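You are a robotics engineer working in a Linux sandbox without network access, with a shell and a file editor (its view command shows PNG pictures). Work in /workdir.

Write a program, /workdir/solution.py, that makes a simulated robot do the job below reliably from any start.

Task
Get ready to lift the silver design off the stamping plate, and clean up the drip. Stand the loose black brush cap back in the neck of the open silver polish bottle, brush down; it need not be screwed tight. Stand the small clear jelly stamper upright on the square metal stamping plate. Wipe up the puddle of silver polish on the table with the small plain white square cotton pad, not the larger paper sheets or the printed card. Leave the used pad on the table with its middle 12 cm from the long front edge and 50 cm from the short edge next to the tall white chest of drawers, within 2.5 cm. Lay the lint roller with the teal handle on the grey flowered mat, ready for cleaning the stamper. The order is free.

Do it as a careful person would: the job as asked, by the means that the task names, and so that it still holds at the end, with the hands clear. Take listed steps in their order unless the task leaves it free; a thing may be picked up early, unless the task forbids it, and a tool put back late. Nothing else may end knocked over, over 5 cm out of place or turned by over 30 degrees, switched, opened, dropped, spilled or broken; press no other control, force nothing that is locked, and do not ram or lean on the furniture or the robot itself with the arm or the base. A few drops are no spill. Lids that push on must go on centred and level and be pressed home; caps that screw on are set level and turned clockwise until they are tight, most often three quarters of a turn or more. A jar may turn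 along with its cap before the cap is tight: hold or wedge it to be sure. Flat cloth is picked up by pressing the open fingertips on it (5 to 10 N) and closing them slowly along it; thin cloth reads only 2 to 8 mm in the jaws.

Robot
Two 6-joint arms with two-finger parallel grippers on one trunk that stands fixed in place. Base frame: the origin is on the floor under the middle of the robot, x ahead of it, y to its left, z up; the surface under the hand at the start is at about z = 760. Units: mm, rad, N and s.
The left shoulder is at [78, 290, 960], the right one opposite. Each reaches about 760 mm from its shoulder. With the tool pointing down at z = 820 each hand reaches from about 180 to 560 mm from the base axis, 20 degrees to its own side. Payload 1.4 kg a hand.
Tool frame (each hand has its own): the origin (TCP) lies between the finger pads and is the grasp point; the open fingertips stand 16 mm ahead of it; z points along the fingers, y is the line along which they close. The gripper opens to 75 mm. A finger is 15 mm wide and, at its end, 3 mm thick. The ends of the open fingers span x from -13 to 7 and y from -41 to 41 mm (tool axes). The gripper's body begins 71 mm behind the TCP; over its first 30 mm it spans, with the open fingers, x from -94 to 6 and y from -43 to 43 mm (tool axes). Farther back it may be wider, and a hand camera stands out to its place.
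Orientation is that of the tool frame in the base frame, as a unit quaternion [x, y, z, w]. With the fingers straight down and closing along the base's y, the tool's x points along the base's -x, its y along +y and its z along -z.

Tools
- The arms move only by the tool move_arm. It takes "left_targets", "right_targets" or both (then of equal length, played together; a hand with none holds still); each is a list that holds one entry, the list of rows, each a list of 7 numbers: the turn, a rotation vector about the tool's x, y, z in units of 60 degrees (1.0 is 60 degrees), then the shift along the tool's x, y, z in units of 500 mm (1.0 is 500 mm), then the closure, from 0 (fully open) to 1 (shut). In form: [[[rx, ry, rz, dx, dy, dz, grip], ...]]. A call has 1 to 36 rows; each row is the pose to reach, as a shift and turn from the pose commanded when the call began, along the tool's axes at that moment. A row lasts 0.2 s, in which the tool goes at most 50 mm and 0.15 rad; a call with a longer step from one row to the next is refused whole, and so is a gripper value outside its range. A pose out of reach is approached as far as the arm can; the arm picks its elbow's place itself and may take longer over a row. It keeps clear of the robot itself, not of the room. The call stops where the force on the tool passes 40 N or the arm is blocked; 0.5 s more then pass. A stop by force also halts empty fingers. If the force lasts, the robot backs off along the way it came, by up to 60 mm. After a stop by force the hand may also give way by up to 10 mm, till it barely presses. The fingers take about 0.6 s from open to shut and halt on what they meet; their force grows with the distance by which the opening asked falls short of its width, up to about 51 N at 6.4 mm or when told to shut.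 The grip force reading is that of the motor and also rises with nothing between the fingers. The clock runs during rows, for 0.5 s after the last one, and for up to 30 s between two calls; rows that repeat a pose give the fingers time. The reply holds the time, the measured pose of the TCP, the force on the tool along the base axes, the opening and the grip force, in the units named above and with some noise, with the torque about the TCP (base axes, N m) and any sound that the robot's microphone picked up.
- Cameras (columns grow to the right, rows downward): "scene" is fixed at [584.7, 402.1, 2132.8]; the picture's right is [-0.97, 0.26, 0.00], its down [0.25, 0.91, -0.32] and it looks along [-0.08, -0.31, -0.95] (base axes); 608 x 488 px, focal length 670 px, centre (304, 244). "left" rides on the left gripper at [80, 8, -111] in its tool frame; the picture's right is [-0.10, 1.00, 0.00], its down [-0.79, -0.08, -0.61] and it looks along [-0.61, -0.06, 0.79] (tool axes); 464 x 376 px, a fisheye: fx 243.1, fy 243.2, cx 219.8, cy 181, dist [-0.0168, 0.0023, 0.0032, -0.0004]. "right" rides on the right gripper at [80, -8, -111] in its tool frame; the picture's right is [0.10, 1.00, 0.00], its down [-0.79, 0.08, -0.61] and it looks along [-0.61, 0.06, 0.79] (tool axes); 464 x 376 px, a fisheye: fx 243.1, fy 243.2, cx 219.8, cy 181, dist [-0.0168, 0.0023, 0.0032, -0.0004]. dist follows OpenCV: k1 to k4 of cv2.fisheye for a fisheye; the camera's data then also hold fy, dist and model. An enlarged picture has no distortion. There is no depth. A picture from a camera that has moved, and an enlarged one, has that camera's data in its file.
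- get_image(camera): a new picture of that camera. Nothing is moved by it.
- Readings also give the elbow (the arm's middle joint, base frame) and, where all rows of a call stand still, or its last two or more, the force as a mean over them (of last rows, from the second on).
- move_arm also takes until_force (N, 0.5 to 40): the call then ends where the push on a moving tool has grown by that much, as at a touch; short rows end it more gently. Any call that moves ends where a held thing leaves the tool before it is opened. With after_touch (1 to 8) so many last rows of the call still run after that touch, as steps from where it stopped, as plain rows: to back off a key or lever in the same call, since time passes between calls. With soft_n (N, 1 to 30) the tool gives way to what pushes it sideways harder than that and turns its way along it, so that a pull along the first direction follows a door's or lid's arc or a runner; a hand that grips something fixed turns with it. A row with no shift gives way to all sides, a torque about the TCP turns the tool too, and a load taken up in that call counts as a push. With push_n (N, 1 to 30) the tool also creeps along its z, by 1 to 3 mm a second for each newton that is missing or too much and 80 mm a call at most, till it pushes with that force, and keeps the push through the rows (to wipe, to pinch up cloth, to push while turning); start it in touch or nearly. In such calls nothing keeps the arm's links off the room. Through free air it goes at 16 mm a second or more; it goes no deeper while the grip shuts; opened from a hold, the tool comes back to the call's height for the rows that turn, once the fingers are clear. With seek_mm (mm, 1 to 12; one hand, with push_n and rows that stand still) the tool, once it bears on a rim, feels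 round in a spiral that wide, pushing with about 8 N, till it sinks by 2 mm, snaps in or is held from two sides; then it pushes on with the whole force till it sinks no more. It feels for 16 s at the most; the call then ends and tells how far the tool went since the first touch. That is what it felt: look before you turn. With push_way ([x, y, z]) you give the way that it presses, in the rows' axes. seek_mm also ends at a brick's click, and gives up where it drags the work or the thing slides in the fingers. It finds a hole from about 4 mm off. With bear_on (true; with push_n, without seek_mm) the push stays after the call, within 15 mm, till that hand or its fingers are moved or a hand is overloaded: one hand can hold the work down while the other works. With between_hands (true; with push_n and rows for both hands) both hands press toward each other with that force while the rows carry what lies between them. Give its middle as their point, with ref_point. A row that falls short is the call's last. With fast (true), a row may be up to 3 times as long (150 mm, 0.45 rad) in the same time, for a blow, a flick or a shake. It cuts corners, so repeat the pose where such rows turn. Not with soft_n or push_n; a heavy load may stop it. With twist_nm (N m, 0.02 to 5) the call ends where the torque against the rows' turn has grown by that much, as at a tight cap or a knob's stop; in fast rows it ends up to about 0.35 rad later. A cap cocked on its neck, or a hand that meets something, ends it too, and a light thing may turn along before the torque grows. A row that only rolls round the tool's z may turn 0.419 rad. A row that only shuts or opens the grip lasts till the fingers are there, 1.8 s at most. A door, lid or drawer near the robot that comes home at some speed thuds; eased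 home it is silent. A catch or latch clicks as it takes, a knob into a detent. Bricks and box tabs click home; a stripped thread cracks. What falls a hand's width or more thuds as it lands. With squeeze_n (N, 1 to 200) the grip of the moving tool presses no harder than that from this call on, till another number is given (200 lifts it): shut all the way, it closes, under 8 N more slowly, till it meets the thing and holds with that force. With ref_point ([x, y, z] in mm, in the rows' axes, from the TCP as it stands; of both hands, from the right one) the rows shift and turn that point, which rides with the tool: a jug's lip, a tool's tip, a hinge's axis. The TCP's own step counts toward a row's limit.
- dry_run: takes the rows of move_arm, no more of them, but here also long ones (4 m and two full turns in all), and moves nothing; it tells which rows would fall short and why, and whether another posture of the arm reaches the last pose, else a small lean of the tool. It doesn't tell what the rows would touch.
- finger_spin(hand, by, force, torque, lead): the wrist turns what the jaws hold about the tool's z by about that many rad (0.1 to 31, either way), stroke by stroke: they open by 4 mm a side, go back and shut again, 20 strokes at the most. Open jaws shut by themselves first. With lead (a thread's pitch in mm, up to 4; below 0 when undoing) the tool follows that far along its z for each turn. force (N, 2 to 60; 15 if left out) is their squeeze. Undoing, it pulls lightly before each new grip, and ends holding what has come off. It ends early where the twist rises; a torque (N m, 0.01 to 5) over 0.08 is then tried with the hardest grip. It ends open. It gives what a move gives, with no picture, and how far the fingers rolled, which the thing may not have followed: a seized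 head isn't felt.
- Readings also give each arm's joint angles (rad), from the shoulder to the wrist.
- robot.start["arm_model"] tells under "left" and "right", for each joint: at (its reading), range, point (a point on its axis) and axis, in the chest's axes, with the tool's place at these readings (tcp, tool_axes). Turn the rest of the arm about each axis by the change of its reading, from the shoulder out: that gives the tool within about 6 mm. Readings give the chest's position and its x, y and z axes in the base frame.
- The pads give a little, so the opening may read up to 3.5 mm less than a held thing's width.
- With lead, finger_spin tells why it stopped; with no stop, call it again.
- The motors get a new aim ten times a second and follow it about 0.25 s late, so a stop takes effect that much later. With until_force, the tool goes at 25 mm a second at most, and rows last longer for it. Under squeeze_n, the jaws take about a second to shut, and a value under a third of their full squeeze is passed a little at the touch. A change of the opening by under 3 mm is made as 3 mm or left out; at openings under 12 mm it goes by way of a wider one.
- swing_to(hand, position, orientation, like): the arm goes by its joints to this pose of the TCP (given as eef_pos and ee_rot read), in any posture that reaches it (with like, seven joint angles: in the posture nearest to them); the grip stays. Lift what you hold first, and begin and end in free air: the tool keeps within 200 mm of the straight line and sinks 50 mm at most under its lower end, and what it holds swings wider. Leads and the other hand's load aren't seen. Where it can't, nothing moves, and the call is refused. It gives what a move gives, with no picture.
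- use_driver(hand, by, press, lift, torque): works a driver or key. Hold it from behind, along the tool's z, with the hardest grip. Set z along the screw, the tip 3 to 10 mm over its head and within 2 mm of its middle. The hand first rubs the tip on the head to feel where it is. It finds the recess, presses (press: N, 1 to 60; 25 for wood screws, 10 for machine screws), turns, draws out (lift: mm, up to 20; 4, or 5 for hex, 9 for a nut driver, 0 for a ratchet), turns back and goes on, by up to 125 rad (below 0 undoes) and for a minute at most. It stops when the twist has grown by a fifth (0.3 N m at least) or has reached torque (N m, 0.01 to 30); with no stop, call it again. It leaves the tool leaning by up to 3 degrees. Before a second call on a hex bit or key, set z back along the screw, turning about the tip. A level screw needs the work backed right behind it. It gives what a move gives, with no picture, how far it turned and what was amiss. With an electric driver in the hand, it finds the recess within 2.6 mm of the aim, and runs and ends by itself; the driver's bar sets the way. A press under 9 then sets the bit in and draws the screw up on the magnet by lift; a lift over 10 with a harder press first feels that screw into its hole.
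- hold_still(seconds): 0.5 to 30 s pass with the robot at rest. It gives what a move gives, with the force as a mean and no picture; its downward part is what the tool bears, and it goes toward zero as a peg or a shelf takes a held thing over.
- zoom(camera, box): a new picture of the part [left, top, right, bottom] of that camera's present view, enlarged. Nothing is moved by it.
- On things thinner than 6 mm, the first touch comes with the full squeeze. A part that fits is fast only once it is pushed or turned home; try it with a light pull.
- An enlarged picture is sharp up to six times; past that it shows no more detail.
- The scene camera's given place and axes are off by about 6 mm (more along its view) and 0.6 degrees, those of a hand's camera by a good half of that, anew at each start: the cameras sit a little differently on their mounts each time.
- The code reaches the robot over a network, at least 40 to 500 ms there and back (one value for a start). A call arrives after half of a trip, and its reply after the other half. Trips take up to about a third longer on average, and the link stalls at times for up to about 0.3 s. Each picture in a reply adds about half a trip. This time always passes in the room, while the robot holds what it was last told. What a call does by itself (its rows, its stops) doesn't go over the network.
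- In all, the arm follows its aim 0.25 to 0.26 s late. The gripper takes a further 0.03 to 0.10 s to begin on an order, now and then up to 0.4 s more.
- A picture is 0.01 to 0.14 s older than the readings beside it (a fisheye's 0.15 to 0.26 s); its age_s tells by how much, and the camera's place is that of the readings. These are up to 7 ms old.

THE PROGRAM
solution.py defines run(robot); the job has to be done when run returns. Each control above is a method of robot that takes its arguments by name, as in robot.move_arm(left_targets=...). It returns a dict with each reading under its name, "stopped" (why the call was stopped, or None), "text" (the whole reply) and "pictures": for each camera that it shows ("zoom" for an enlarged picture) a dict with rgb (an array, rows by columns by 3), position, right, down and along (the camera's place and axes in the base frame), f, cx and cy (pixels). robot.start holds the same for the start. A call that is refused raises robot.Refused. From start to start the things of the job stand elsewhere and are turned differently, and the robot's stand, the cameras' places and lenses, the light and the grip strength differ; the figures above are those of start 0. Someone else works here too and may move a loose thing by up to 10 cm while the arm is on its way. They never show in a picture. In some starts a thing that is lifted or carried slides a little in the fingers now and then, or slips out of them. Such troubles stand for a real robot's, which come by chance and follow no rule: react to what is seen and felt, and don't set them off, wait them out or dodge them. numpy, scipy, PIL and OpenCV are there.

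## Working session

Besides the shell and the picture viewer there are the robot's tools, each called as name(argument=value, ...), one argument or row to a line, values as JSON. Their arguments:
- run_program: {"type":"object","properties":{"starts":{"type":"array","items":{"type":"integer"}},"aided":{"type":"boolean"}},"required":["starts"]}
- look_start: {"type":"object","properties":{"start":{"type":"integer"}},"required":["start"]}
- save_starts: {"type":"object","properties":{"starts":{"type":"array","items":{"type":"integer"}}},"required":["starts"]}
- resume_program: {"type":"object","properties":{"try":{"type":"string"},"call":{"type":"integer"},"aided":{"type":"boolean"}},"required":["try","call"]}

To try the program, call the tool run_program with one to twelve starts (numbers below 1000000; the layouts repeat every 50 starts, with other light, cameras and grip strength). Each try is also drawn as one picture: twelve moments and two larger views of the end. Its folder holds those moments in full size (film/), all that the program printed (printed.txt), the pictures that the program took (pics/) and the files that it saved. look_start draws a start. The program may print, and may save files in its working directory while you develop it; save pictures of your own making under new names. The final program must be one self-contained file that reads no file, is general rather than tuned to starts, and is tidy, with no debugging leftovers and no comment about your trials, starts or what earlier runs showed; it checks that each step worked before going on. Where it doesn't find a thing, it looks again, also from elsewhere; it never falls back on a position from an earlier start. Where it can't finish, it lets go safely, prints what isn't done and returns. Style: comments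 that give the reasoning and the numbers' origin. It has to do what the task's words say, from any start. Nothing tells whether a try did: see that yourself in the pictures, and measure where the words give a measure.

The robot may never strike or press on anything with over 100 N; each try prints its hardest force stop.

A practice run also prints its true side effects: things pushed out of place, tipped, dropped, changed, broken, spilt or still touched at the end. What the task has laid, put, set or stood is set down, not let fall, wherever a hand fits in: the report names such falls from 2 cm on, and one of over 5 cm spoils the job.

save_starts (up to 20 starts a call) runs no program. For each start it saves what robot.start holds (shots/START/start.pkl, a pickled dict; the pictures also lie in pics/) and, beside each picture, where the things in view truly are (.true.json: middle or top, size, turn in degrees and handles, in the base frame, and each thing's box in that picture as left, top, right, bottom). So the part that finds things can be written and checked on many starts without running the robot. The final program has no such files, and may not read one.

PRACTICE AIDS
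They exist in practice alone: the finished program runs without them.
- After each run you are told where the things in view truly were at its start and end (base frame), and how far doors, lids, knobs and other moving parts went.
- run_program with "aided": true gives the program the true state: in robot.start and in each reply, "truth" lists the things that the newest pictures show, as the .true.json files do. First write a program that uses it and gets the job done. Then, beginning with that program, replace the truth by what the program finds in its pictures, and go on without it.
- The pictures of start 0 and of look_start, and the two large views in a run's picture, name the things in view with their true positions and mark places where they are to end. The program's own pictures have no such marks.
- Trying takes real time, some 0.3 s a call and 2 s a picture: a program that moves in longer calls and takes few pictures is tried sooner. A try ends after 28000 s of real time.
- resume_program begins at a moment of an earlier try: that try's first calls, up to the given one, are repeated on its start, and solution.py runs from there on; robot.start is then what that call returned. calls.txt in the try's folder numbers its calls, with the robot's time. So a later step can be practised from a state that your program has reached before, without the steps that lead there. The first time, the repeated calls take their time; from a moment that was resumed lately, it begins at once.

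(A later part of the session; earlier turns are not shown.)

View /workdir/v/b.png

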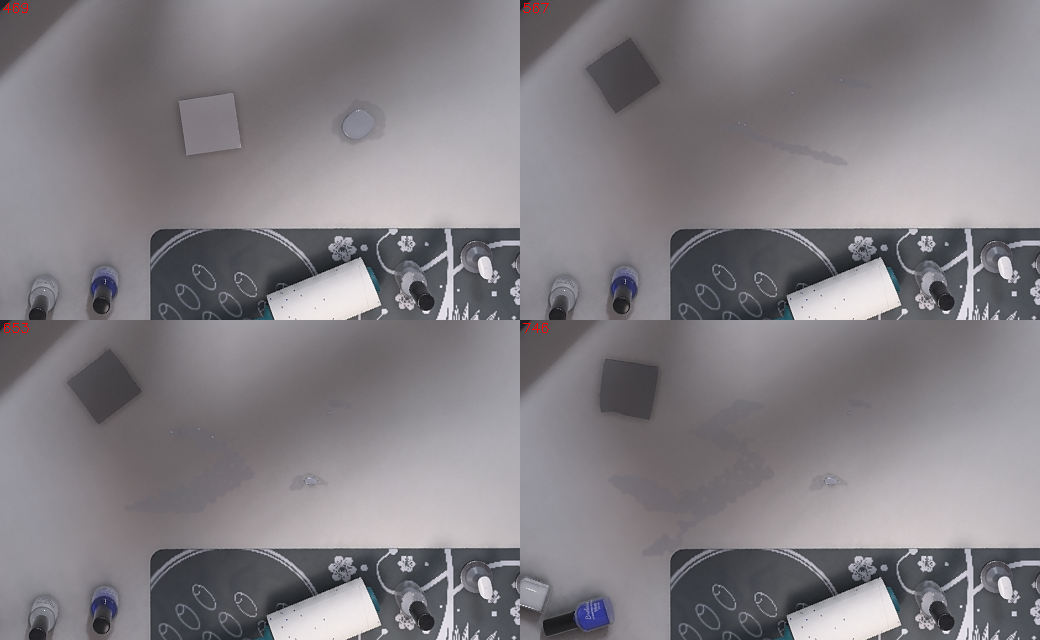

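```bash
cd /workdir && python - <<'E'
import glob,re
one=0
for f in sorted(glob.glob('runs/05[2-9]*/log.txt')+glob.glob('runs/06*/log.txt')):
    seq=[];last=None;after=False
    for l in open(f):
        if 'SURVEY' in l:
            m=re.search(r'puddles (\[.*?\])',l);last=m.group(1)
            if after: seq.append(last);after=False
        if 'PADSLIDE' in l:
            if not seq: seq.append(last)
            after=True
    if len(seq)==2 and seq[1]=='[]': one+=1
    elif seq: print(f[5:-8],' > '.join(seq))
print(one,'clean after one')
E
grep -A5 "^\[653\] PADSLIDE" runs/069_start438/log.txt | cut -c1-80; python t74.py 069_start438 690 712 | cut -c1-140; python - <<'E'
import sys;sys.path.insert(0,'/workdir')
import dev
C=dev.calls('069_start438')
for n in range(654,735):
    t=C[n][2].get('text','')
    if 'sound' in t.lower() or 'thud' in t.lower() or 'clat' in t.lower(): print(n,[l for l in t.splitlines() if 'sound' in l.lower() or 'thud' in l.lower()])
E
python t75.py 069_start438:693,697,702,706,710,714
```

```text
052_start14 [744] > [186] > []
052_start17 [1092] > [176] > [155] > [128]
052_start24 [1132] > [96, 96] > [71]
052_start27 [790] > [188] > [65]
052_start28 [1148] > [51]
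052_start29 [1158] > [77]
053_start25 [1094] > [125]
053_start26 [1169] > [51]
053_start28 [1238] > [43]
053_start29 [1170] > [80]
053_start67 [1114] > [145]
054_start50 [1200] > [104] > [55]
054_start51 [1167] > [152] > []
054_start54 [1073] > [297] > [104]
054_start56 [1126] > [122]
054_start57 [817] > [173, 74] > [134]
054_start58 [1043] > [136]
054_start59 [1160] > [186] > []
055_start62 [1134] > [110, 42] > [64]
055_start63 [1151] > [134] > []
055_start65 [729] > [72]
055_start68 [854] > [] > []
055_start69 [1102] > [174] > []
055_start70 [1099] > [313] > [85]
055_start71 [1150] > [102] > []
058_start138 [1401] > [396] > [265, 179] > [165, 52] > [162] > [159] > [160]
058_start139 [1362] > [421] > [81, 61, 42]
058_start38 [1311] > [285, 73] > [] > [] > [] > []
058_start39 [1279] > [] > []
058_start88 [1317] > [87, 70] > [1490, 111]
061_start138 [913] > [411, 239] > [135]
061_start139 [937] > [126] > [660] > [618, 135] > [] > [] > []
061_start39 [863] > [193] > [199]
062_start138 [940] > [968, 256] > [257]
062_start189 [1035] > [756] > [917]
062_start238 [849] > [185] > []
062_start239 [867] > [173] > [1519] > [89] > [83]
062_start39 [867] > [101] > []
065_start189 [887] > [210] > [410] > [502] > []
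065_start288 [731] > [] > []
065_start339 [894] > [795, 218] > [225]
065_start39 [837] > [174] > [234]
066_start338 [881] > [153] > []
066_start389 [859] > [168] > []
069_start39 [797] > [161] > [124]
069_start438 [886] > [266] > [1441, 563, 119] > [110]
19 clean after one
[653] PADSLIDE right cost 3.3 [[277.8 155.6  12. ]
 [277.5 279.6  12. ]
 [345.5 279.8   5. ]
 [346.   67.8  35. ]
 [239.9 145.3   6. ]]
[657]    no locate at [233.8 141.6 837.9]
691 3 cmd [ -0.1 -11.   -0.7] pos [457.9 -54.6 780.8] F [4.0, 5.6, 4.3] [0.42, 0.99, 1.18, 0.96, 1.45, 1.21] {'push_n': 1} 
695 36 cmd [-133.3 -112.6  -28.3] pos [ 365.  -169.5  779.8] F [5.1, 4.2, 7.9] [0.22, 0.48, 2.12, 0.42, 1.44, 1.04] {'push_n': 1} 
696 8 cmd [-29.6 -24.8  -6.2] pos [ 334.4 -198.1  779.8] F [5.3, 4.2, 6.5] [0.15, 0.39, 2.26, 0.38, 1.44, 0.97] {'push_n': 1} 
700 8 cmd [-37.8  -5.   -6.2] pos [ 300.9 -208.8  779.6] F [4.9, 1.6, 7.0] [0.14, 0.28, 2.43, 0.32, 1.45, 0.96] {'push_n': 1} 
704 28 cmd [-13.4 112.  -15.8] pos [ 244.7 -119.   779.7] F [-2.4, -5.1, 4.2] [0.61, 0.34, 2.33, 0.52, 1.58, 1.4] {'push_n': 1} 
708 13 cmd [31.2 52.5 -3. ] pos [271.7 -68.6 780.5] F [-3.4, -5.5, 3.3] [0.69, 0.49, 2.07, 0.64, 1.57, 1.47] {'push_n': 1} 
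```

View /workdir/v/b.png

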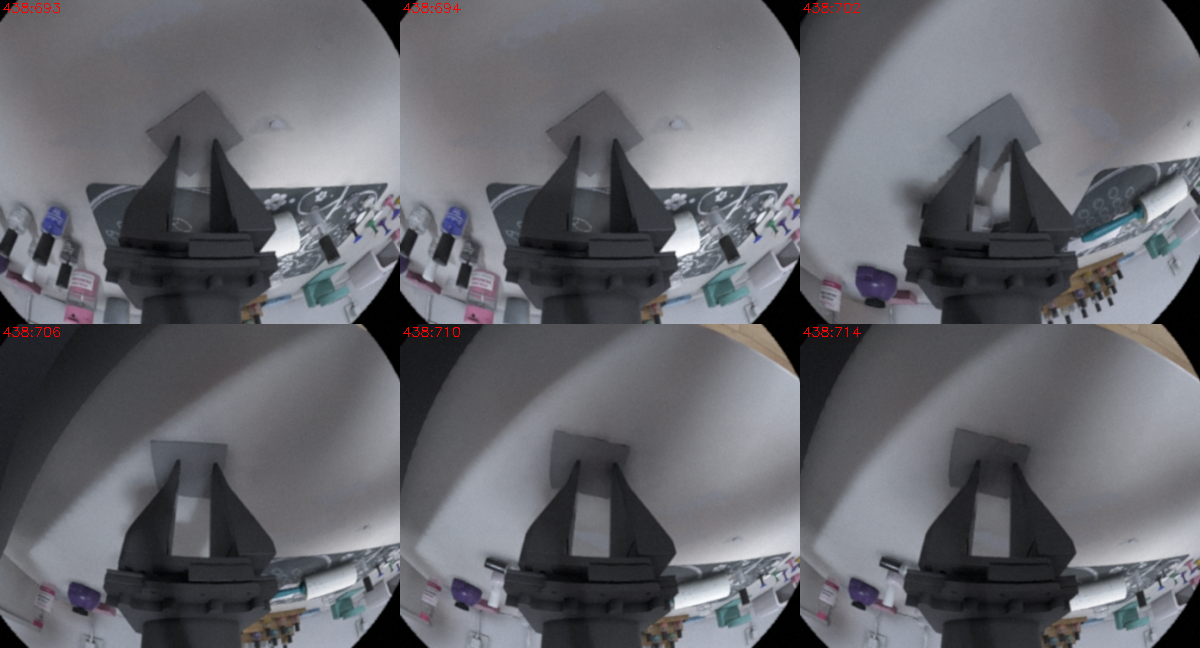

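```bash
cd /workdir && cat > t124.py <<'E'
"clearance along a slide, from the kept wide plan"
import dev,sys,numpy as np,cv2
from PIL import Image
M=dev.load();np.set_printoptions(precision=0,suppress=True,linewidth=200)
run,n=sys.argv[1],int(sys.argv[2]);V=dev.views(run,M)
w=[v for v in V if v.tag=='wideplan' and v.extra['n']==n][0];m=[v for v in V if v.tag=='mat' and v.extra['n']==n][0]
mat=M.Mat.__new__(M.Mat);mat.centre,mat.yaw=m.extra['centre'],m.extra['yaw']
S=M.Survey.__new__(M.Survey);S.mat=mat;S.places={};S.wide=M.Plan([w],M.at_height(mat.centre+[-130,40,0],760),(320,500),1.0)
cl=S._clutter();im=S.wide.view.rgb.copy()
for (d,top),col in zip(cl,((0,255,0),(255,0,0),(0,0,255))):
    k=d(S.wide.points)<=0.5;im[k&~M.ndimage.binary_erosion(k)]=col
places=M.lifted(np.array([[345.5,279.8],[346,67.8]]),777.5);balls=M.hand_shape(type('A',(),{'mount':(np.array([80,-8,-111.]),)})(),24.)
for az in (-30,-15,0,15):
    P=M.polyline(places,15);print(az,M.clearance(balls,P,np.tile(M.leaning(np.radians(az),0.),(len(P),1,1)),cl))
from scipy.spatial.transform import Rotation as Ro
C=dev.calls(run);R=Ro.from_quat(C[695][2]['right_ee_rot']).as_matrix();print('azimuth',np.degrees(np.arctan2(-R[1,0],-R[0,0]))+45,'eye',w.C-mat.centre)
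for b in ((-93,-255),(-83,-315),(-23,-260)):
    u=S.wide.view.pixels(M.at_height(mat.centre+[*b,0],760)).astype(int);cv2.circle(im,tuple(map(int,u)),14,(255,255,0),1)
Image.fromarray(cv2.resize(im[250:600,0:400],None,fx=2,fy=2)).save('v/b.png')
E
python t124.py 069_start438 653; python - <<'E'
import json,glob
for f in glob.glob('/workdir/shots/0/pics/*scene*.true.json')[:1]:
    d=json.load(open(f));d=d if isinstance(d,list) else d.get('things',d)
    for t in d:
        if 'polish' in t['name']: print(t['name'],t.get('centre'),t.get('size'))
E
```

```text
-30 [40. 40. 33. 25. 19. 13.  9.  6.  5.  2.  2. 10.  8.  4.  4. 11.]
-15 [40. 40. 35. 24. 14.  9.  7.  6.  6.  2.  3.  2.  3.  8.  6.  5.]
0 [40. 40. 40. 40. 26. 14.  6.  2.  5.  2.  4.  3.  3.  3.  8.  8.]
15 [40. 40. 40. 40. 40. 34. 22. 11.  2.  2.  3.  3.  6.  4.  6.  7.]
azimuth -0.8709351107016303 eye [-482. -198. 1053.]
polish brush cap [641.0, 35.0, 770.0] [16.0, 16.0, 61.0]
silver stamping polish [564.0, 45.0, 785.0] [28.0, 28.0, 47.0]
polish brush cap [555.0, -205.0, 798.0] [16.0, 16.0, 61.0]
blue stamping polish [555.0, -205.0, 783.0] [28.0, 28.0, 47.0]
```

View /workdir/v/b.png

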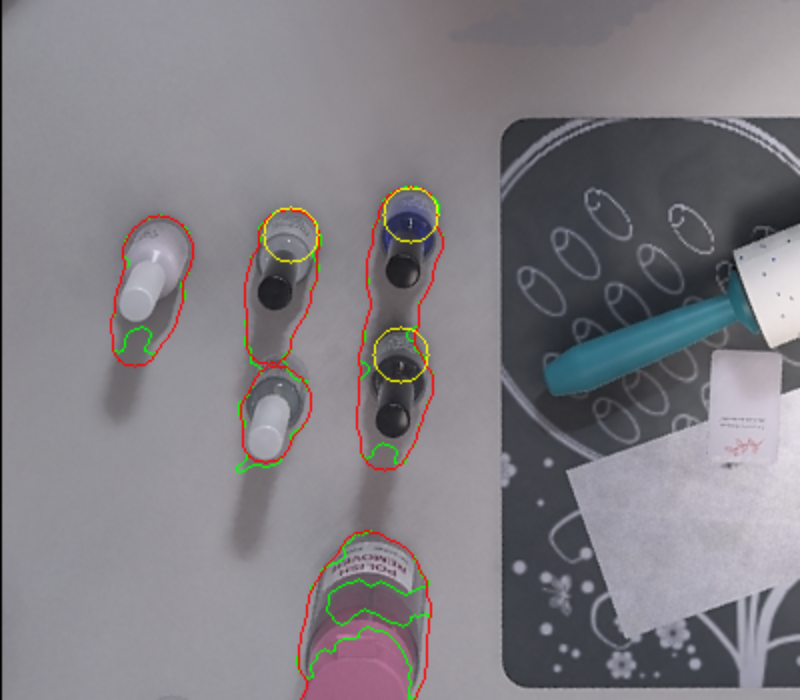

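```bash
cd /workdir && ls && wc -l src/*.py && cat opts.json && cat solution.py | head -30
```

```text
__pycache__
both.sh
capd.py
capviews.pkl
data.py
dev.py
devrun.py
e1.py
e2.py
e3.py
e4.py
ed.py
edges.pkl
exp1.py
exp10.py
exp11.py
exp12.py
exp13.py
exp14.py
exp15.py
exp16.py
exp17.py
exp18.py
exp2.py
exp3.py
exp4.py
exp5.py
exp6.py
exp7.py
exp8.py
exp9.py
feas.py
gripviews.pkl
kin0.py
lay.py
lib.py
lint.py
loc0.py
opts.json
ov.py
pics
runs
shots
show.py
side.py
solution.py
solution_056.py
solution_063.py
solution_067.py
src
src_027
src_039
src_041
src_047
src_048
src_051
src_052
src_053
src_054
src_055
src_056
src_058
src_062
src_066
src_068
start0
stub.py
t1.py
t10.py
t100.py
t101.py
t102.py
t103.py
t104.py
t105.py
t106.py
t107.py
t108.py
t109.py
t11.py
t110.py
t111.py
t112.py
t113.py
t114.py
t115.py
t116.py
t117.py
t118.py
t119.py
t12.py
t120.py
t121.py
t122.py
t123.py
t124.py
t13.py
t14.py
t15.py
t16.py
t17.py
t18.py
t19.py
t2.py
t20.py
t21.py
t22.py
t23.py
t24.py
t25.py
t26.py
t27.py
t28.py
t29.py
t3.py
t30.py
t31.py
t32.py
t33.py
t34.py
t35.py
t36.py
t37.py
t38.py
t39.py
t4.py
t40.py
t41.py
t42.py
t43.py
t44.py
t45.py
t46.py
t47.py
t48.py
t49.py
t5.py
t50.py
t51.py
t52.py
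t53.py
t54.py
t55.py
t56.py
t57.py
t58.py
t6.py
t60.py
t61.py
t62.py
t63.py
t64.py
t65.py
t66.py
t67.py
t68.py
t69.py
t7.py
t70.py
t71.py
t72.py
t73.py
t74.py
t75.py
t76.py
t77.py
t78.py
t79.py
t8.py
t80.py
t81.py
t82.py
t83.py
t84.py
t85.py
t86.py
t87.py
t88.py
t89.py
t9.py
t90.py
t91.py
t92.py
t93.py
t94.py
t95.py
t96.py
t97.py
t98.py
t99.py
tools.py
v
vis0.py
   323 src/a_core.py
   130 src/b_outline.py
   318 src/c_arm.py
   100 src/d_plan.py
   252 src/e_things.py
   156 src/f_survey.py
   492 src/g_errand.py
   478 src/h_job.py
  2249 total
{"tries":4}
import sys; sys.path.insert(0,'/workdir')
from devrun import run
```

```bash
cd /workdir && cat src/h_job.py
```

```text
# ---------------------------------------------------------------- sliding flat things

class PadSlide:
    """Slides the pad over the table under the fingertips, along the first route that an arm can do.

    A route is a list of stops: x, y, and within how many mm. The pace is 25 mm a second; slower,
    the pad soaks up no more, and only pushes what it cannot hold ahead of it as one bead.
    """

    OPENING, PUSH, STEP = 24.0, 1, 5.0  # the joints' friction adds some newtons to the push

    def __init__(self, arms, survey, routes):
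        self.x, self.pressing = survey[PAD], False
        for self.stops in routes:
            self.cost, self.R, self.arm = min((self.plan(arm, survey) for arm in arms), key=lambda plan: plan[0])
            if np.isfinite(self.cost):
                return
        raise Trouble("neither arm can slide the pad along its way")

    def plan(self, arm, survey):
        """The hand keeps its axes all the way, and a centimetre of reach in hand for its corrections."""
        places = lifted(np.array([self.x[:2]] + [stop[:2] for stop in self.stops]), PAD.z + FINGER[3, 2])
        azimuth = np.radians(np.arange(-120, 121, 5.0))
        R, cost = leaning(azimuth, 0.0), (azimuth + 0.96 * arm.sign) ** 2  # this way the camera also sees the mat
        for p in polyline(places, 3):
            p = np.tile(p, (len(R), 1))
            cost += stretch(arm, p, R) + crowding(arm, p, R, self.OPENING, survey.obstacles())
            cost += survey.robot_stand[0](p + R @ arm.mount[0]) < 5  # from over the stand the pad is hidden
            cost[arm.solve(p, R)[1] < 10] = np.inf
        return cost.min(), R[cost.argmin()], arm

    def over(self, height):
        return lifted(self.x, PAD.z + FINGER[3, 2] + height), self.R

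    def run(self):
        self.arm.swing([self.arm.aside(300, 400, 0.5), self.arm.solve(*self.over(130))[0]], opening=self.OPENING)
        self.press()
        while self.stops:
            *stop, within = self.stops[0]
            self.slide(stop, within)
            self.stops = self.stops[1:]

    def press(self):
        arm = self.arm
        arm.swing([arm.solve(*self.over(60))[0]], opening=self.OPENING)
        arm.locate()
        for height, reach in ((22, 12), (4, 6)):
            self.x = sight(arm, PAD, self.x, reach)
            arm.approach(*self.over(height))
        self.pressing = True
        arm.play([arm.aim] * 8, push_n=self.PUSH)

    def slide(self, stop, within):
        """The joints' friction and the pad's slip take up a part of each go, so each is checked by sight."""
        arm = self.arm
        for _ in range(8):
            way, before = lifted(stop - self.x[:2], 0.0), arm.pose()[0]
            if np.linalg.norm(way) < within:
                return
            try:
                arm.glide(before + way, self.STEP, push_n=self.PUSH)
                arm.locate()
            finally:  # a go that is stopped has moved the pad, too
                here = arm.pose()[0]
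                self.x = self.x + at_height(here - before, 0)
            self.x = sight(arm, PAD, self.x, 10)
            if np.linalg.norm(here[:2] - self.x[:2]) > 14:  # the fingers have slid toward its edge
                self.release()
                self.press()
        if np.linalg.norm(stop - self.x[:2]) > within + 10:
            raise Trouble("the pad does not follow the fingers")

    def clings(self, pressed):
        """Whether the pad has come up with the fingers, wholly or by an edge; flat, it scores over 0.45."""
        view = self.arm.picture()
        held, flat = PAD.fit(view.placed(pressed.C, pressed.R), self.x, 5)[1], PAD.fit(view, self.x, 10)[1]
        return flat < max(held, 0.4)

    def release(self):
        """Takes the sideways pull off, lest the hand flick the pad, and lifts.

        A wet pad can cling to the fingertips; then they are spread farther before the next lift.
        """
        arm = self.arm
        for opening in (32, 50, OPEN) if self.pressing else ():
            p, R = arm.forward(arm.joints())
            arm.play(arm.rows([arm.inverse(at_height(p, arm.aim[0][2]), R)[0]], 8))
            arm.jaws(opening)
            pressed = arm.camera()
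            for _ in range(4):  # the aim has crept down by an unknown way
                if arm.camera().C[2] < pressed.C[2] + 14:
                    arm.glide(arm.pose()[0] + 18 * UP, 4)
            arm.locate()
            if not self.clings(pressed):
                break
            arm.glide(self.over(2)[0], 4)
        if self.pressing:
            arm.rise(30)
            arm.swing([arm.inverse(*arm.aim)[0]])
        self.pressing = False


class MatSlide:
    """Slides the mat, with all that is on it, under fingertips that press on a bare spot.

    They work in line with its middle, lest it turn. Till it is mapped anew, the hand goes by its readings.
    """

    OPENING, PUSH, LEAN = 36.0, 4, 0.45  # leaning, the hand reaches a decimetre farther

    def __init__(self, arms, survey, way):
        mat, self.way = survey.mat, way
        spots = grid(mat.centre, MAT_HALF, 10.0, mat.yaw).reshape(-1, 3)
        spots = spots[survey.bare_mat(None)(spots) > self.OPENING / 2 + 10]
        aside = np.cross(spots - mat.centre, unit(way))[:, 2]
        plans = []
        for arm in arms:
            out = spots - arm.shoulder
            R = leaning(np.arctan2(out[:, 1], out[:, 0]), self.LEAN)
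            p = spots - R @ (FINGER[3] * [1, 0, 1])
            cost = (aside / 40) ** 2 + stretch(arm, p, R) + stretch(arm, p + way, R)
            cost += crowding(arm, p, R, self.OPENING, survey.obstacles(), 30)
            plans += zip(cost, p, R, itertools.repeat(arm))
        cost, self.p, self.R, self.arm = min(plans, key=lambda plan: plan[0])
        if not np.isfinite(cost):
            raise Trouble("neither hand finds room to slide the mat")

    def run(self):
        arm, push = self.arm, dict(push_n=self.PUSH, push_way=(-UP @ self.R).tolist())
        way_down = [arm.solve(raised(arm, self.p, height, 30), self.R)[0] for height in (130, 70)]
        arm.swing([arm.aside(300, 400, 0.5), *way_down], opening=self.OPENING)
        arm.locate()
        for height in (30, 4):
            arm.approach(self.p + height * UP, self.R)
        arm.play([arm.aim] * 8, **push)
        goal = arm.pose()[0] + self.way
        for _ in range(3):  # the joints' friction takes up a part of each go
            here = arm.pose()[0]
            if np.linalg.norm((goal - here)[:2]) > 4:
                arm.glide(at_height(goal, here[2]), **push)

    def release(self):
        self.arm.glide(self.arm.pose()[0] + 30 * UP, 4)


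# ---------------------------------------------------------------- the job

class Job:
    """Looks, does the first step that is still open, and looks again, till all are done."""

    TRIES = 6
    FROM_FRONT, FROM_SIDE = 120.0, 500.0  # the pad's place
    # From where the right hand sees an edge of the table and the mat: x and y from the mat, z, lean.
    FRONT_VIEWS = (-300, -360, 1000, 0), (-300, -400, 1000, 0), (-300, -400, 1030, 0.15)
    SIDE_VIEWS = (-230, -430, 1000, 0.15), (-260, -480, 1020, 0.2), (-230, -470, 980, 0.1), (-100, -500, 1040, 0.15)

    def __init__(self, robot):
        self.robot = robot
        self.arms = [Arm(robot, side) for side in ("right", "left")]
        for arm in self.arms:
            for y in (470, 400, 330):  # over the plain table the fingers' outlines are clear
                arm.swing([arm.aside(300, y, 0.6)])
                if arm.find_fingers():
                    break
        centre, yaw = thrice(lambda: find_mat(SceneCamera(robot, 0.0).picture(), np.array([600, 0, MAT_Z]), 84))
        facing = -yaw  # the mat's long side runs along the table's front
        self.robot_stand = robot_stand(facing)
        for arm in self.arms:
            arm.face(facing)
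            arm.park()
        self.mat = thrice(lambda: Mat(SceneCamera(robot, facing), turn(2, facing) @ centre))
        for arm in self.arms:
            self.calibrate(arm)
        self.survey = self.pad_goal = self.lean = self.bottle_home = self.mat_home = None
        self.left, self.guesses = {}, []
        self.roller_laid, self.wipes = False, 0

    def calibrate(self, arm):
        """Sees the mat in postures as different as those that the steps will need."""
        arm.mat = self.mat
        near = unit((arm.shoulder - self.mat.centre) * [1, 1, 0])
        for short, z, lean, roll in ((160, 900, 0.25, 0), (85, 880, 0.55, 1.5), (85, 880, 0.55, -1.5),
                                     (50, 880, 0.75, 0)):
            arm.swing([arm.toward(at_height(self.mat.centre + short * near, z), lean, roll)])
            arm.locate()
        arm.park()

    # -- finding

    def other_plans(self):
        yield self.survey.around()
        yield from self.hand_plans(0.6)

    def hand_plans(self, step):
        """The parts of the table that each hand can get over."""
        for arm in self.arms[::-1]:
            plans = []
            for x, y, lean in ((-290, 380, 0), (-290, 130, 0), (-130, 100, 0.35), (-130, 300, 0.35)):
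                arm.swing([arm.toward(at_height(self.mat.centre + [x, -arm.sign * y, 0], 960), lean)], opening=OPEN)
                view, (p, R) = arm.locate() or arm.picture(), arm.pose()
                plans.append(Plan([view], at_height(p + 250 * R[:, 2], MAT_Z), (190, 190), step))
            arm.park()
            yield from plans

    def need(self, *shapes):
        plans = self.other_plans()
        while missing := [shape for shape in shapes if self.survey[shape] is None]:
            plan = next(plans, None)
            if plan is None:
                raise Trouble(f"{missing[0].name} is nowhere to be seen")
            for shape in missing:
                self.survey.seek(shape, plan)

    def edge_by_hand(self, poses, *rays):
        """A table's edge as the right hand sees it, best from where it also sees the mat and thus knows its place.

        A robot that stands at a slant does not get to all of those places; at need it looks from where it parks.
        """
        arm, edge = self.arms[0], None
        try:
            for dx, dy, z, lean in poses:
                p = at_height(self.mat.centre + [dx, dy, 0], z)
                if not 180 < arm.range(p) < 560:
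                    continue
                arm.swing([arm.aside(300, 400, 0.5), arm.solve(p, leaning(-0.4, lean))[0]], opening=OPEN)
                self.robot.hold_still(seconds=0.5)
                picture = arm.picture()
                located = self.mat.locate(picture, 12) or self.mat.locate(picture, 36)
                seen = table_edge(located or picture, *rays)
                edge = seen or edge
                if seen and located:
                    break
        finally:
            arm.park()
        edge = edge or table_edge(arm.picture(), *rays) or table_edge(self.mat.scene.picture(), *rays)
        if edge is None:
            raise Trouble("the table's edge is not to be seen")
        return edge

    def find_pad_goal(self):
        """Measures from the table's edges. The chest of drawers is at its right end.

        That end is mostly beyond the scene camera's picture, and the robot's stand may hide the front edge.
        """
        if self.pad_goal is None:
            start, back = at_height(self.mat.centre + [-200, 0, 0], TABLE_Z), heading(np.pi)
            front, out = (table_edge(self.mat.scene.picture(), start - [0, 100, 0], back, 400, 160)
                          or self.edge_by_hand(self.FRONT_VIEWS, start - [0, 550, 0], back, 150, 80))
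            right = np.cross(UP, out)
            start = front - 160 * out + ((start - front) @ right + 480) * right
            side, _ = self.edge_by_hand(self.SIDE_VIEWS, start, right, 150, 30)
            self.pad_goal = (front - self.FROM_FRONT * out + ((side - front) @ right - self.FROM_SIDE) * right)[:2]
        return self.pad_goal

    # -- the steps, and how each is seen to be done

    def perform(self, action):
        try:
            action.run()
        finally:
            with contextlib.suppress(Trouble):
                action.release()
            action.arm.withdraw()

    def look(self):
        stands = self.survey.stands if self.survey else []
        self.survey = thrice(lambda: Survey(self.mat, self.robot_stand, self.left, stands))

    def cap_is_in(self):
        return self.survey[CAPPED] is not None and np.linalg.norm(self.lean) < STRAIGHT

    def fetch_bottle(self, arm):
        """Brings it well within an arm's reach, and clear of the 190 mm that a hand needs behind the stamper."""
        others = [x[:2] for x in (self.survey[STAMPER], self.survey[PLATE]) if x is not None]

        def wish(x):
            near = sum(np.maximum(190 - np.linalg.norm(x - other, axis=-1), 0) ** 2 for other in others)
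            return np.maximum(arm.range(x) - 540, 0) ** 2 / 100 + near / 400

        fetch = BottleErrand(self.arms, self.survey, BOTTLE, wish)
        if self.bottle_home is None:
            self.bottle_home = fetch.x
        self.perform(fetch)
        self.look()

    def plan_cap(self):
        """An arm holds the cap upright up to 626 mm from its shoulder, and needs some of that to correct."""
        self.need(CAP, BOTTLE)
        with contextlib.suppress(Trouble):
            action = CapErrand(self.arms, self.survey)
            if action.arm.range(self.survey[BOTTLE]) < 595:
                return action
        arm = min(self.arms, key=lambda arm: arm.range(self.survey[CAP]))
        if arm.range(self.survey[BOTTLE]) > 560:
            self.fetch_bottle(arm)
            self.need(CAP, BOTTLE)
        return CapErrand(self.arms, self.survey)

    def put_cap_in(self):
        apart = self.survey[CAP] is not None and self.survey[BOTTLE] is not None
        if self.lean is None or apart:
            action = self.plan_cap()
        else:
            action = CapPinch(self.arms, self.survey, self.left[CAPPED], self.lean)
        try:
            self.perform(action)
        finally:
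            if action.lean is not None:
                self.left[CAPPED], self.lean = action.bottle, action.lean

    def bottle_shape(self):
        return BOTTLE if self.survey[CAPPED] is None else CAPPED

    def bottle_is_back(self):
        x = self.survey[self.bottle_shape()]
        return self.bottle_home is None or (x is not None and np.linalg.norm(x - self.bottle_home) < 25)

    def put_bottle_back(self):
        shape = self.bottle_shape()
        self.need(shape)
        action = BottleErrand(self.arms, self.survey, shape, lambda x: ((x - self.bottle_home) ** 2).sum(-1) / 25)
        self.perform(action)
        self.left[shape] = action.goal[0][:2]

    def stamper_stands(self):
        stamper, plate = self.survey[STAMPER], self.survey[PLATE]
        return stamper is not None and plate is not None and np.linalg.norm(stamper - plate[:2]) < 12

    def guess_stamper(self):
        """Over a flower its rings score little better than look-alikes; the hand camera tells before it grips."""
        for x, score in self.survey.candidates(STAMPER, self.survey.around()):
            if score > STAMPER.least / 2 and all(np.linalg.norm(x - other) > 15 for other in self.guesses):
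                self.guesses.append(x)
                self.survey.places[STAMPER] = x
                return

    def slide_mat(self, place):
        way = place - self.mat.centre
        self.perform(MatSlide(self.arms, self.survey, way))
        self.left.update({shape: x[:2] + way[:2] for shape, x in self.left.items() if shape is not PAD})

    def mat_is_back(self):
        return self.mat_home is None or np.linalg.norm(self.mat.centre - self.mat_home) < 12

    def put_mat_back(self):
        self.slide_mat(self.mat_home)

    def plan_stamper(self):
        """Where it stands just beyond reach, the mat is drawn nearer; the things round the mat leave 30 mm for that."""
        with contextlib.suppress(Trouble):
            return StamperErrand(self.arms, self.survey)
        if min(arm.range(self.survey[STAMPER]) for arm in self.arms) > 690:
            if self.mat_home is None:
                self.mat_home = self.mat.centre
            nearer = self.mat_home - 30 * heading(self.arms[0].facing)
            if np.linalg.norm(self.mat.centre - nearer) > 8:
                self.slide_mat(nearer)
                self.look()
                self.need(STAMPER, PLATE)
        return StamperErrand(self.arms, self.survey)

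    def stand_stamper(self):
        if self.survey[STAMPER] is None:
            self.guess_stamper()
        self.need(STAMPER, PLATE)
        if not self.stamper_stands():
            action = self.plan_stamper()
            self.left[STAMPER] = self.left[PLATE] = self.survey[PLATE]
            self.perform(action)

    def roller_lies(self):
        """If it has slipped out over the mat, it is taken up again and laid down properly."""
        x = self.survey[ROLLER]
        return (self.roller_laid and x is not None
                and self.survey.on_mat(lifted(x, MAT_Z) + np.outer([-60, 95], heading(x[2])), 0).all())

    def lay_roller(self):
        self.need(ROLLER)
        if not self.roller_lies():
            self.roller_laid = False
            self.perform(RollerErrand(self.arms, self.survey))
            self.roller_laid = True

    def is_wiped(self):
        """The pad is full with about four fifths of the puddle's 1100 mm²; the rest can only be thinned out."""
        left = sum(map(len, self.survey.puddles(self.survey.wide)))
        return self.wipes > 0 and left < (90 if self.wipes == 1 else 350)

    def find_puddle(self):
        for plan in itertools.chain([self.survey.wide], self.hand_plans(1.0)):
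            for puddle in self.survey.puddles(plan):
                return puddle.mean(0)
        raise Trouble("the puddle is nowhere to be seen")

    def wipe(self):
        """Round the puddle, then through it in one straight stroke that goes on to the pad's place.

        What the pad cannot hold would be left as a bead where the stroke turns or ends; a long
        stroke rubs it out. The lane leaves room for half the puddle and half the pad's diagonal.
        """
        self.need(PAD)
        goal, middle = (*self.find_pad_goal(), 6), self.find_puddle()
        axes = -turn(2, self.mat.yaw)[:2, :2].T  # away from the mat, and to the right

        def stop(aside, along, within):
            return (*(middle[:2] + [aside, along] @ axes), within)

        def from_stand(stop):
            return self.robot_stand[0](np.array(stop))

        pad, place = ((np.array(p[:2]) - middle[:2]) @ axes.T for p in (self.survey[PAD], goal))
        lanes = [[stop(aside, along, 12) for along in (62, -62) if along < pad[1] + 30] for aside in (68, -68)]
        lane = min(lanes, key=lambda lane: any(from_stand(stop) < 53 for stop in lane))  # the hand needs that
        slant = np.clip(place[0] / max(place[1], 1), -0.25, 0.25)
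        strokes = [[stop(-62 * s, -62, 5), stop(far * s, far, 35), goal] for s, far in ((slant, 200), (0, 150))]
        strokes += [[stop(0, -62, 5), stop(0, far, 20)] for far in (200, 150, 100)]  # for the other arm to go on
        strokes.sort(key=lambda stroke: from_stand(stroke[1]) < 70)  # nearer, the stand hides the pad
        slide = PadSlide(self.arms, self.survey, [lane + stroke for stroke in strokes])
        to_come = len(slide.stops) - len(lane) - 1
        try:
            self.slide_pad(slide)
        finally:
            self.wipes += len(slide.stops) <= to_come

    def pad_lies(self):
        """Of the 25 mm allowed, 8 are kept for the errors of measuring."""
        pad = self.survey[PAD]
        return pad is not None and self.pad_goal is not None and np.linalg.norm(pad[:2] - self.pad_goal) < 17

    def leave_pad(self):
        """Where no arm reaches both the pad and its place, one brings it half way for the other."""
        self.need(PAD)
        goal = self.find_pad_goal()
        if not self.pad_lies():
            half_way = (goal + self.survey[PAD][:2]) / 2
            self.slide_pad(PadSlide(self.arms, self.survey, [[(*goal, 6)], [(*half_way, 15)]]))

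    def slide_pad(self, slide):
        try:
            self.perform(slide)
        finally:
            self.left[PAD] = slide.x

    def work(self):
        """Returns the steps that are not done. The cap is first, since it lies against the plate."""
        steps = {"stand the brush cap in the bottle": (self.cap_is_in, self.put_cap_in),
                 "stand the stamper on the plate": (self.stamper_stands, self.stand_stamper),
                 "put back the mat": (self.mat_is_back, self.put_mat_back),
                 "put back the bottle": (self.bottle_is_back, self.put_bottle_back),
                 "lay the lint roller on the mat": (self.roller_lies, self.lay_roller),
                 "wipe up the puddle": (self.is_wiped, self.wipe),
                 "leave the pad at its place": (self.pad_lies, self.leave_pad)}
        tries = dict.fromkeys(steps, 0)
        while True:
            self.look()
            undone = [name for name, (done, _) in steps.items() if not done()]
            to_try = [name for name in undone if tries[name] < self.TRIES]
            if not to_try:
                return undone
            # What was fetched goes back after the steps that needed it, and before another thing takes its place.
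            to_try = list(itertools.takewhile(lambda name: not name.startswith("put back"), to_try)) or to_try[:1]
            name = min(to_try, key=lambda name: tries[name] // 2)  # after two tries, others go first
            tries[name] += 1
            try:
                steps[name][1]()
            except (Trouble, self.robot.Refused, ValueError) as trouble:  # the last: a fit had nothing to go on
                print(f"Could not {name} this time: {trouble}")


def run(robot):
    try:
        undone = Job(robot).work()
    except (Trouble, robot.Refused, ValueError) as trouble:
        print(f"The job is not done: {trouble}")
        return
    print("Not done: " + "; ".join(undone) if undone else "All steps are done.")
```

```bash
cd /workdir && cat src/d_plan.py src/f_survey.py
```

```text
# ---------------------------------------------------------------- planning

def hand_shape(arm, opening):
    """The hand as balls (x, y, z, radius) in tool axes; from its description and side views."""
    balls = []
    for z, back, thick in ((15.5, -9, 3), (9, -14, 3.5), (2, -19, 4.5), (-6, -25, 6), (-14, -30, 9.5),
                           (-23, -37, 13), (-33, -47, 17.5), (-45, -63, 23), (-57, -86, 28)):
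        for x in np.linspace(6.5, back, int((6.5 - back) / 10) + 2):
            for y in (opening / 2, opening / 2 + thick):
                balls += [(x, y, z, 0), (x, -y, z, 0)]
    for x in np.linspace(-2, -89, 6):
        for y in np.linspace(-1, 1, 6):
            balls += [(x, y * max(38, opening / 2 + 21), -69, 9), (x, y * 38, -86, 9)]
    balls += [(-44, 0, -110, 34), (-44, 0, -135, 34), (-44, 0, -165, 40), (-44, 0, -200, 40), (-85, 0, -103, 16)]
    x, y, z = arm.mount[0]
    balls += [(rod, y, z - 12, 7) for rod in range(-10, 80, 10)] + [(x + 7.5, y, z - 10, 18)]
    return np.array(balls, float)


# An obstacle is a pair: a function that gives the level distance of points from it, and its top.
TABLE = (lambda points: np.zeros(points.shape[:-1]), MAT_Z)


def block(x, radius, top, half=(0, 0), ahead=0.0):
    """An obstacle at a thing's place: a rectangle, so far ahead along its heading, with a rim."""
    R = turn(2, x[2] if len(x) > 2 else 0.0)[:2, :2]

    def distance(points):
        local = (points[..., :2] - x[:2]) @ R - [ahead, 0]
        return np.linalg.norm(np.maximum(np.abs(local) - half, 0), axis=-1) - radius

    return distance, top


def robot_stand(facing):
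    """The plate that bears the robot's arms; it may jut over the table."""
    return block(np.array([0, 0, facing]), 0, 863, (122, 420), 47)


def clearance(balls, p, R, obstacles):
    """For each pose, the least gap between balls that ride with it and the obstacles."""
    points = p[:, None] + balls[:, :3] @ R.transpose(0, 2, 1)
    radii = np.broadcast_to(balls[:, 3], points.shape[:2])
    gaps = np.full(radii.shape, 40.0)
    for distance, top in obstacles:
        low = points[..., 2] - radii < top + 40
        gap = np.hypot(np.maximum(distance(points[low]), 0), np.maximum(points[low][:, 2] - top, 0)) - radii[low]
        gaps[low] = np.minimum(gaps[low], gap)
    return gaps.min(1)


def raised(arm, p, height, plumb=10.0):
    """A place over p: straight up at first, then also a little nearer, for the reach's sake."""
    return p + height * UP - 0.25 * max(height - plumb, 0) * unit((p - arm.shoulder) * [1, 1, 0])


def stretch(arm, p, R, plumb=10.0):
    """How near poses and the way down to them are to the arm's limits; infinite beyond them."""
    cost = 0.0
    for place in (p, raised(arm, p, max(45, plumb), plumb)):
        q, spare = arm.solve(place, R)
        room = np.minimum(q - LOW, HIGH - q).min(-1)
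        near = 2 * np.exp(-np.abs(spare) / 8) + np.exp(-np.abs(room) / 0.06)
        cost = cost + np.where((spare > 5) & (room > 0.02), near, np.inf)
    return cost


def crowding(arm, p, R, opening, obstacles, plumb=10.0):
    """How near the hand comes to things, at poses and on the way down; infinite where it touches."""
    balls = hand_shape(arm, opening)
    gaps = [clearance(balls, raised(arm, p, height, plumb), R, obstacles) for height in (0, 12, 28)]
    gap = np.min(gaps + [clearance(balls[balls[:, 2] < -20], p, R, [TABLE])], 0)
    return np.where(gap > 1.5, 3 * np.exp(-np.abs(gap) / 5), np.inf)


def cheapest(cost, further):
    """The least of cost + further(indices) and its index; further is slow, and never below 0."""
    order = np.argsort(cost)[:min(np.isfinite(cost).sum(), 12000)]
    best = (np.inf, 0)
    for first in range(0, len(order), 400):
        part = order[first:first + 400]
        if cost[part[0]] > best[0]:
            break
        total = cost[part] + further(part)
        best = min(best, (total.min(), part[total.argmin()]))
    return best


def grasp_axes(axis, across, pitch, roll):
    """Tool axes for holding a rod: the fingers close across it and point pitch off its axis.

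    They come from the side opposite to across, rolled about the axis; the hand's body lies over
    the end to which the axis points, its camera over the other.
    """
    inward = np.cos(roll)[:, None] * across + np.sin(roll)[:, None] * np.cross(axis, across)
    z = np.cos(pitch)[:, None] * axis + np.sin(pitch)[:, None] * inward
    x = np.cos(pitch)[:, None] * inward - np.sin(pitch)[:, None] * axis
    return np.stack([x, np.cross(z, x), z], -1)


# ---------------------------------------------------------------- the table as a whole

class Survey:
    """What the scene camera shows while the arms are parked.

    left tells where things were last left, and stands where the nail stands were at the last look.
    """

    def __init__(self, mat, robot_stand, left, stands):
        self.mat, self.robot_stand = mat, robot_stand
        mat.refresh()
        self.half = np.abs(mat.outline() - mat.centre).max(0)[:2]
        self.near = Plan(mat.views, mat.centre, self.half, 0.4, 25)
        middle, half = at_height(mat.centre + [-130, 40, 0], TABLE_Z), (320, 500)
        self.wide = Plan(mat.scene.cover(corners(middle, half), 0.9), middle, half, 1.0)
        self.places, self.left = {}, left
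        for shape in (BOTTLE, CAPPED, PLATE, CAP, STAMPER):
            self.seek(shape, self.near)
        for shape in (ROLLER, PAD):
            self.seek(shape, self.wide)
        self.stands = self._stands(stands)
        self.clutter = self._clutter()

    def __getitem__(self, shape):
        return self.places.get(shape)

    def candidates(self, shape, plan):
        """The places in a plan at which a thing may be, with their scores, the best first."""
        found = shape.find(plan, 16, self.left.get(shape))
        if shape is STAMPER:  # the rings of stands and bottles are like its own, but far clearer
            rings = [ring for rival in (NAIL_STAND, BOTTLE, CAPPED) for ring in rival.find(plan, 16)]
            found = [(x, score) for x, score in found
                     if all(np.linalg.norm(x - place) > 26 or rival < max(0.45, 1.3 * score) for place, rival in rings)]
        return [(x, score) for x, score in found if self._credible(shape, x)]

    def seek(self, shape, plan):
        """Notes the place at which a plan shows a thing, if it does."""
        for x, score in self.candidates(shape, plan)[:1]:
            if score > shape.least:
                self.places[shape] = x

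    def _credible(self, shape, x):
        if shape is CAPPED:  # the other bottles have caps, too
            return self[BOTTLE] is None and CAPPED in self.left and np.linalg.norm(x - self.left[CAPPED]) < 110
        if shape is CAP:
            return self[CAPPED] is None
        if shape is PLATE:  # a corner of the mat has two of its sides
            return self.on_mat(lifted(x, MAT_Z), 36)
        return shape is not PAD or not self.on_mat(lifted(x, MAT_Z), 0)  # the sheets lie on the mat

    def _stands(self, earlier):
        """Those in sight, and those that a fallen roller may hide."""
        roller = [] if self[ROLLER] is None else ROLLER.blocks(self[ROLLER])
        hidden = [x for x in earlier if any(distance(x) < 25 for distance, _ in roller)]
        others, stands = [x for x in (self[BOTTLE], self[CAPPED], self[STAMPER]) if x is not None], []
        for x in [x for x, score in NAIL_STAND.find(self.near) if score > NAIL_STAND.least] + hidden:
            if all(np.linalg.norm(x - other) > 29 for other in others + stands):  # nearer, it is the same ring
                stands.append(x)
        return stands

    def on_mat(self, points, margin):
        return (np.abs(self.mat.local(points)) < MAT_HALF - margin).all(-1)

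    def around(self):
        """A sharp plan that also takes in the table round the mat."""
        return Plan(self.mat.scene.cover(self.mat.outline(125), 0.4), self.mat.centre, self.half + 125, 0.4)

    def obstacles(self, without=None):
        things = [(shape, x) for shape, x in self.places.items() if shape is not without]
        things += [(NAIL_STAND, x) for x in self.stands]
        return [part for shape, x in things for part in shape.blocks(x)] + self.clutter + [self.robot_stand]

    def _clutter(self):
        """Whatever has sharp edges beside and behind the mat, taken as tall as it might be for its width."""
        plan = self.wide
        shade = np.log(plan.view.rgb + 12.0)
        sharp = np.linalg.norm(plan.blurred(shade, 0.9) - plan.blurred(shade, 2.5), axis=2) > 0.04
        sharp &= ndimage.minimum_filter(plan.seen, 15) & ~self.on_mat(plan.points, -9)
        sharp &= self.mat.local(plan.points)[..., 0] > -MAT_HALF[0] - 10
        for shape, x in self.places.items():
            for distance, _ in shape.blocks(x):
                sharp &= distance(plan.points) > 20
        found = []
        for gap, width, height in ((3, 4, 15), (8, 22, 72), (3, 58, 180)):  # pens, polish bottles, jars
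            mask = ndimage.binary_fill_holes(cv2.morphologyEx(np.uint8(broad(sharp, 1)), cv2.MORPH_CLOSE, disc(gap)))
            mask &= ~self.on_mat(plan.points, -9)
            found.append((plan.distance_to(broad(mask, width / 2)), TABLE_Z + height))
        return found

    def bare_mat(self, without):
        """A function that tells how far points lie inside the part of the mat on which nothing else is."""
        plan = self.near
        shade, mat = np.log(grey(plan.view.rgb) + 12), self.on_mat(plan.points, 0) & plan.seen
        pale = np.maximum(plan.relief, shade - np.percentile(shade[mat], 30) - 0.25)
        taken = broad(plan.blurred(pale, 1.0) > 0.3, 14 / plan.step) | ~mat  # sheets and cards
        things = self.obstacles(without)
        if self[PLATE] is not None:
            things.append(block(self[PLATE], 0, MAT_Z, (30, 30)))
        for distance, _ in things:
            taken |= distance(plan.points) < 1
        inside = plan.distance_to(taken)
        return lambda points: inside(points) * self.on_mat(points, 0)

    def puddles(self, plan):
        """The patches of polish on the bare table, as their points in a plan of 1 mm, the largest first.

        Silver is hardly darker than the table, but bluer by about 8 per cent, also in a shadow.
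        The film that wiping leaves is bluer by 4 at the most.
        """
        shade = np.log(plan.view.rgb + 12.0)
        tint = plan.blurred(shade[..., 2] - shade[..., 0], 1.5)
        tint -= cv2.resize(ndimage.median_filter(tint[::5, ::5], 19), tuple(plan.view.size))
        before_mat = -MAT_HALF[0] - self.mat.local(plan.points)[..., 0]
        bare = ndimage.minimum_filter(plan.seen, 15) & (before_mat > 10) & (before_mat < 215)  # within the table
        things = self.obstacles() + ([] if self[PAD] is None else [block(self[PAD], 0, TABLE_Z, (27, 27))])
        for distance, _ in things:
            bare &= distance(plan.points) > 5
        distance, top = self.robot_stand  # it is bluish, too, and may be in the line of sight
        bare &= distance(plan.view.C + (plan.points - plan.view.C) / plan.zoom(top)) > 20
        bluish = np.uint8(broad((tint > 0.03) & bare, 2))
        labels, _ = ndimage.label(cv2.morphologyEx(bluish, cv2.MORPH_CLOSE, disc(8)))  # a shadow can split it
        found = []
        for label, box in enumerate(ndimage.find_objects(labels), 1):
            around = tuple(slice(max(side.start - 8, 0), side.stop + 8) for side in box)
            patch = labels[around] == label
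            plain = np.abs(plan.relief[around][cv2.dilate(np.uint8(patch), disc(7)) > 0]) < 0.4
            blue = tint[around][patch]
            if (blue > 0.045).sum() > 40 and blue.max() < 0.2 and max(patch.shape) < 120 and plain.mean() > 0.95:
                found.append(plan.points[around][patch])
        return sorted(found, key=len, reverse=True)


def table_edge(view, start, out, half, least):
    """A point of the table's edge and its outward direction, if so many mm of it are seen; else None.

    It is sought along rays from start outward, up to half to either side. The wooden floor beyond
    the edge is far redder than the table; a shadow's edge makes no such step.
    """
    side, offsets, reach = np.cross(UP, out), np.arange(-half, half + 1, 2.0), np.arange(360.0)
    points = start + offsets[:, None, None] * side + reach[:, None] * out
    shade = np.log(view.sample(points) + 12.0)
    step = ndimage.gaussian_filter(shade[..., 0] - shade[..., 2], (0.7, 3), order=(0, 1))
    step *= ndimage.minimum_filter1d(view.inset(points) > 0, 17, axis=1)
    first = (step > 0.015).argmax(1)
    k, rise = peak(np.where(np.abs(reach - first[:, None] - 5) <= 8, step, 0))
    offsets, k = offsets[rise > 0.02], k[rise > 0.02]
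    places, slopes = combinations(reach, np.linspace(-0.1, 0.1, 41))
    votes = np.abs(k - places[:, None] - slopes[:, None] * offsets) < 2
    good = votes[votes.sum(1).argmax()]
    if 2 * good.sum() < least:
        return None
    slope, place = np.polyfit(offsets[good], k[good], 1)
    middle = offsets[good].mean()
    return start + middle * side + (place + slope * middle) * out, unit(out - slope * side)
```

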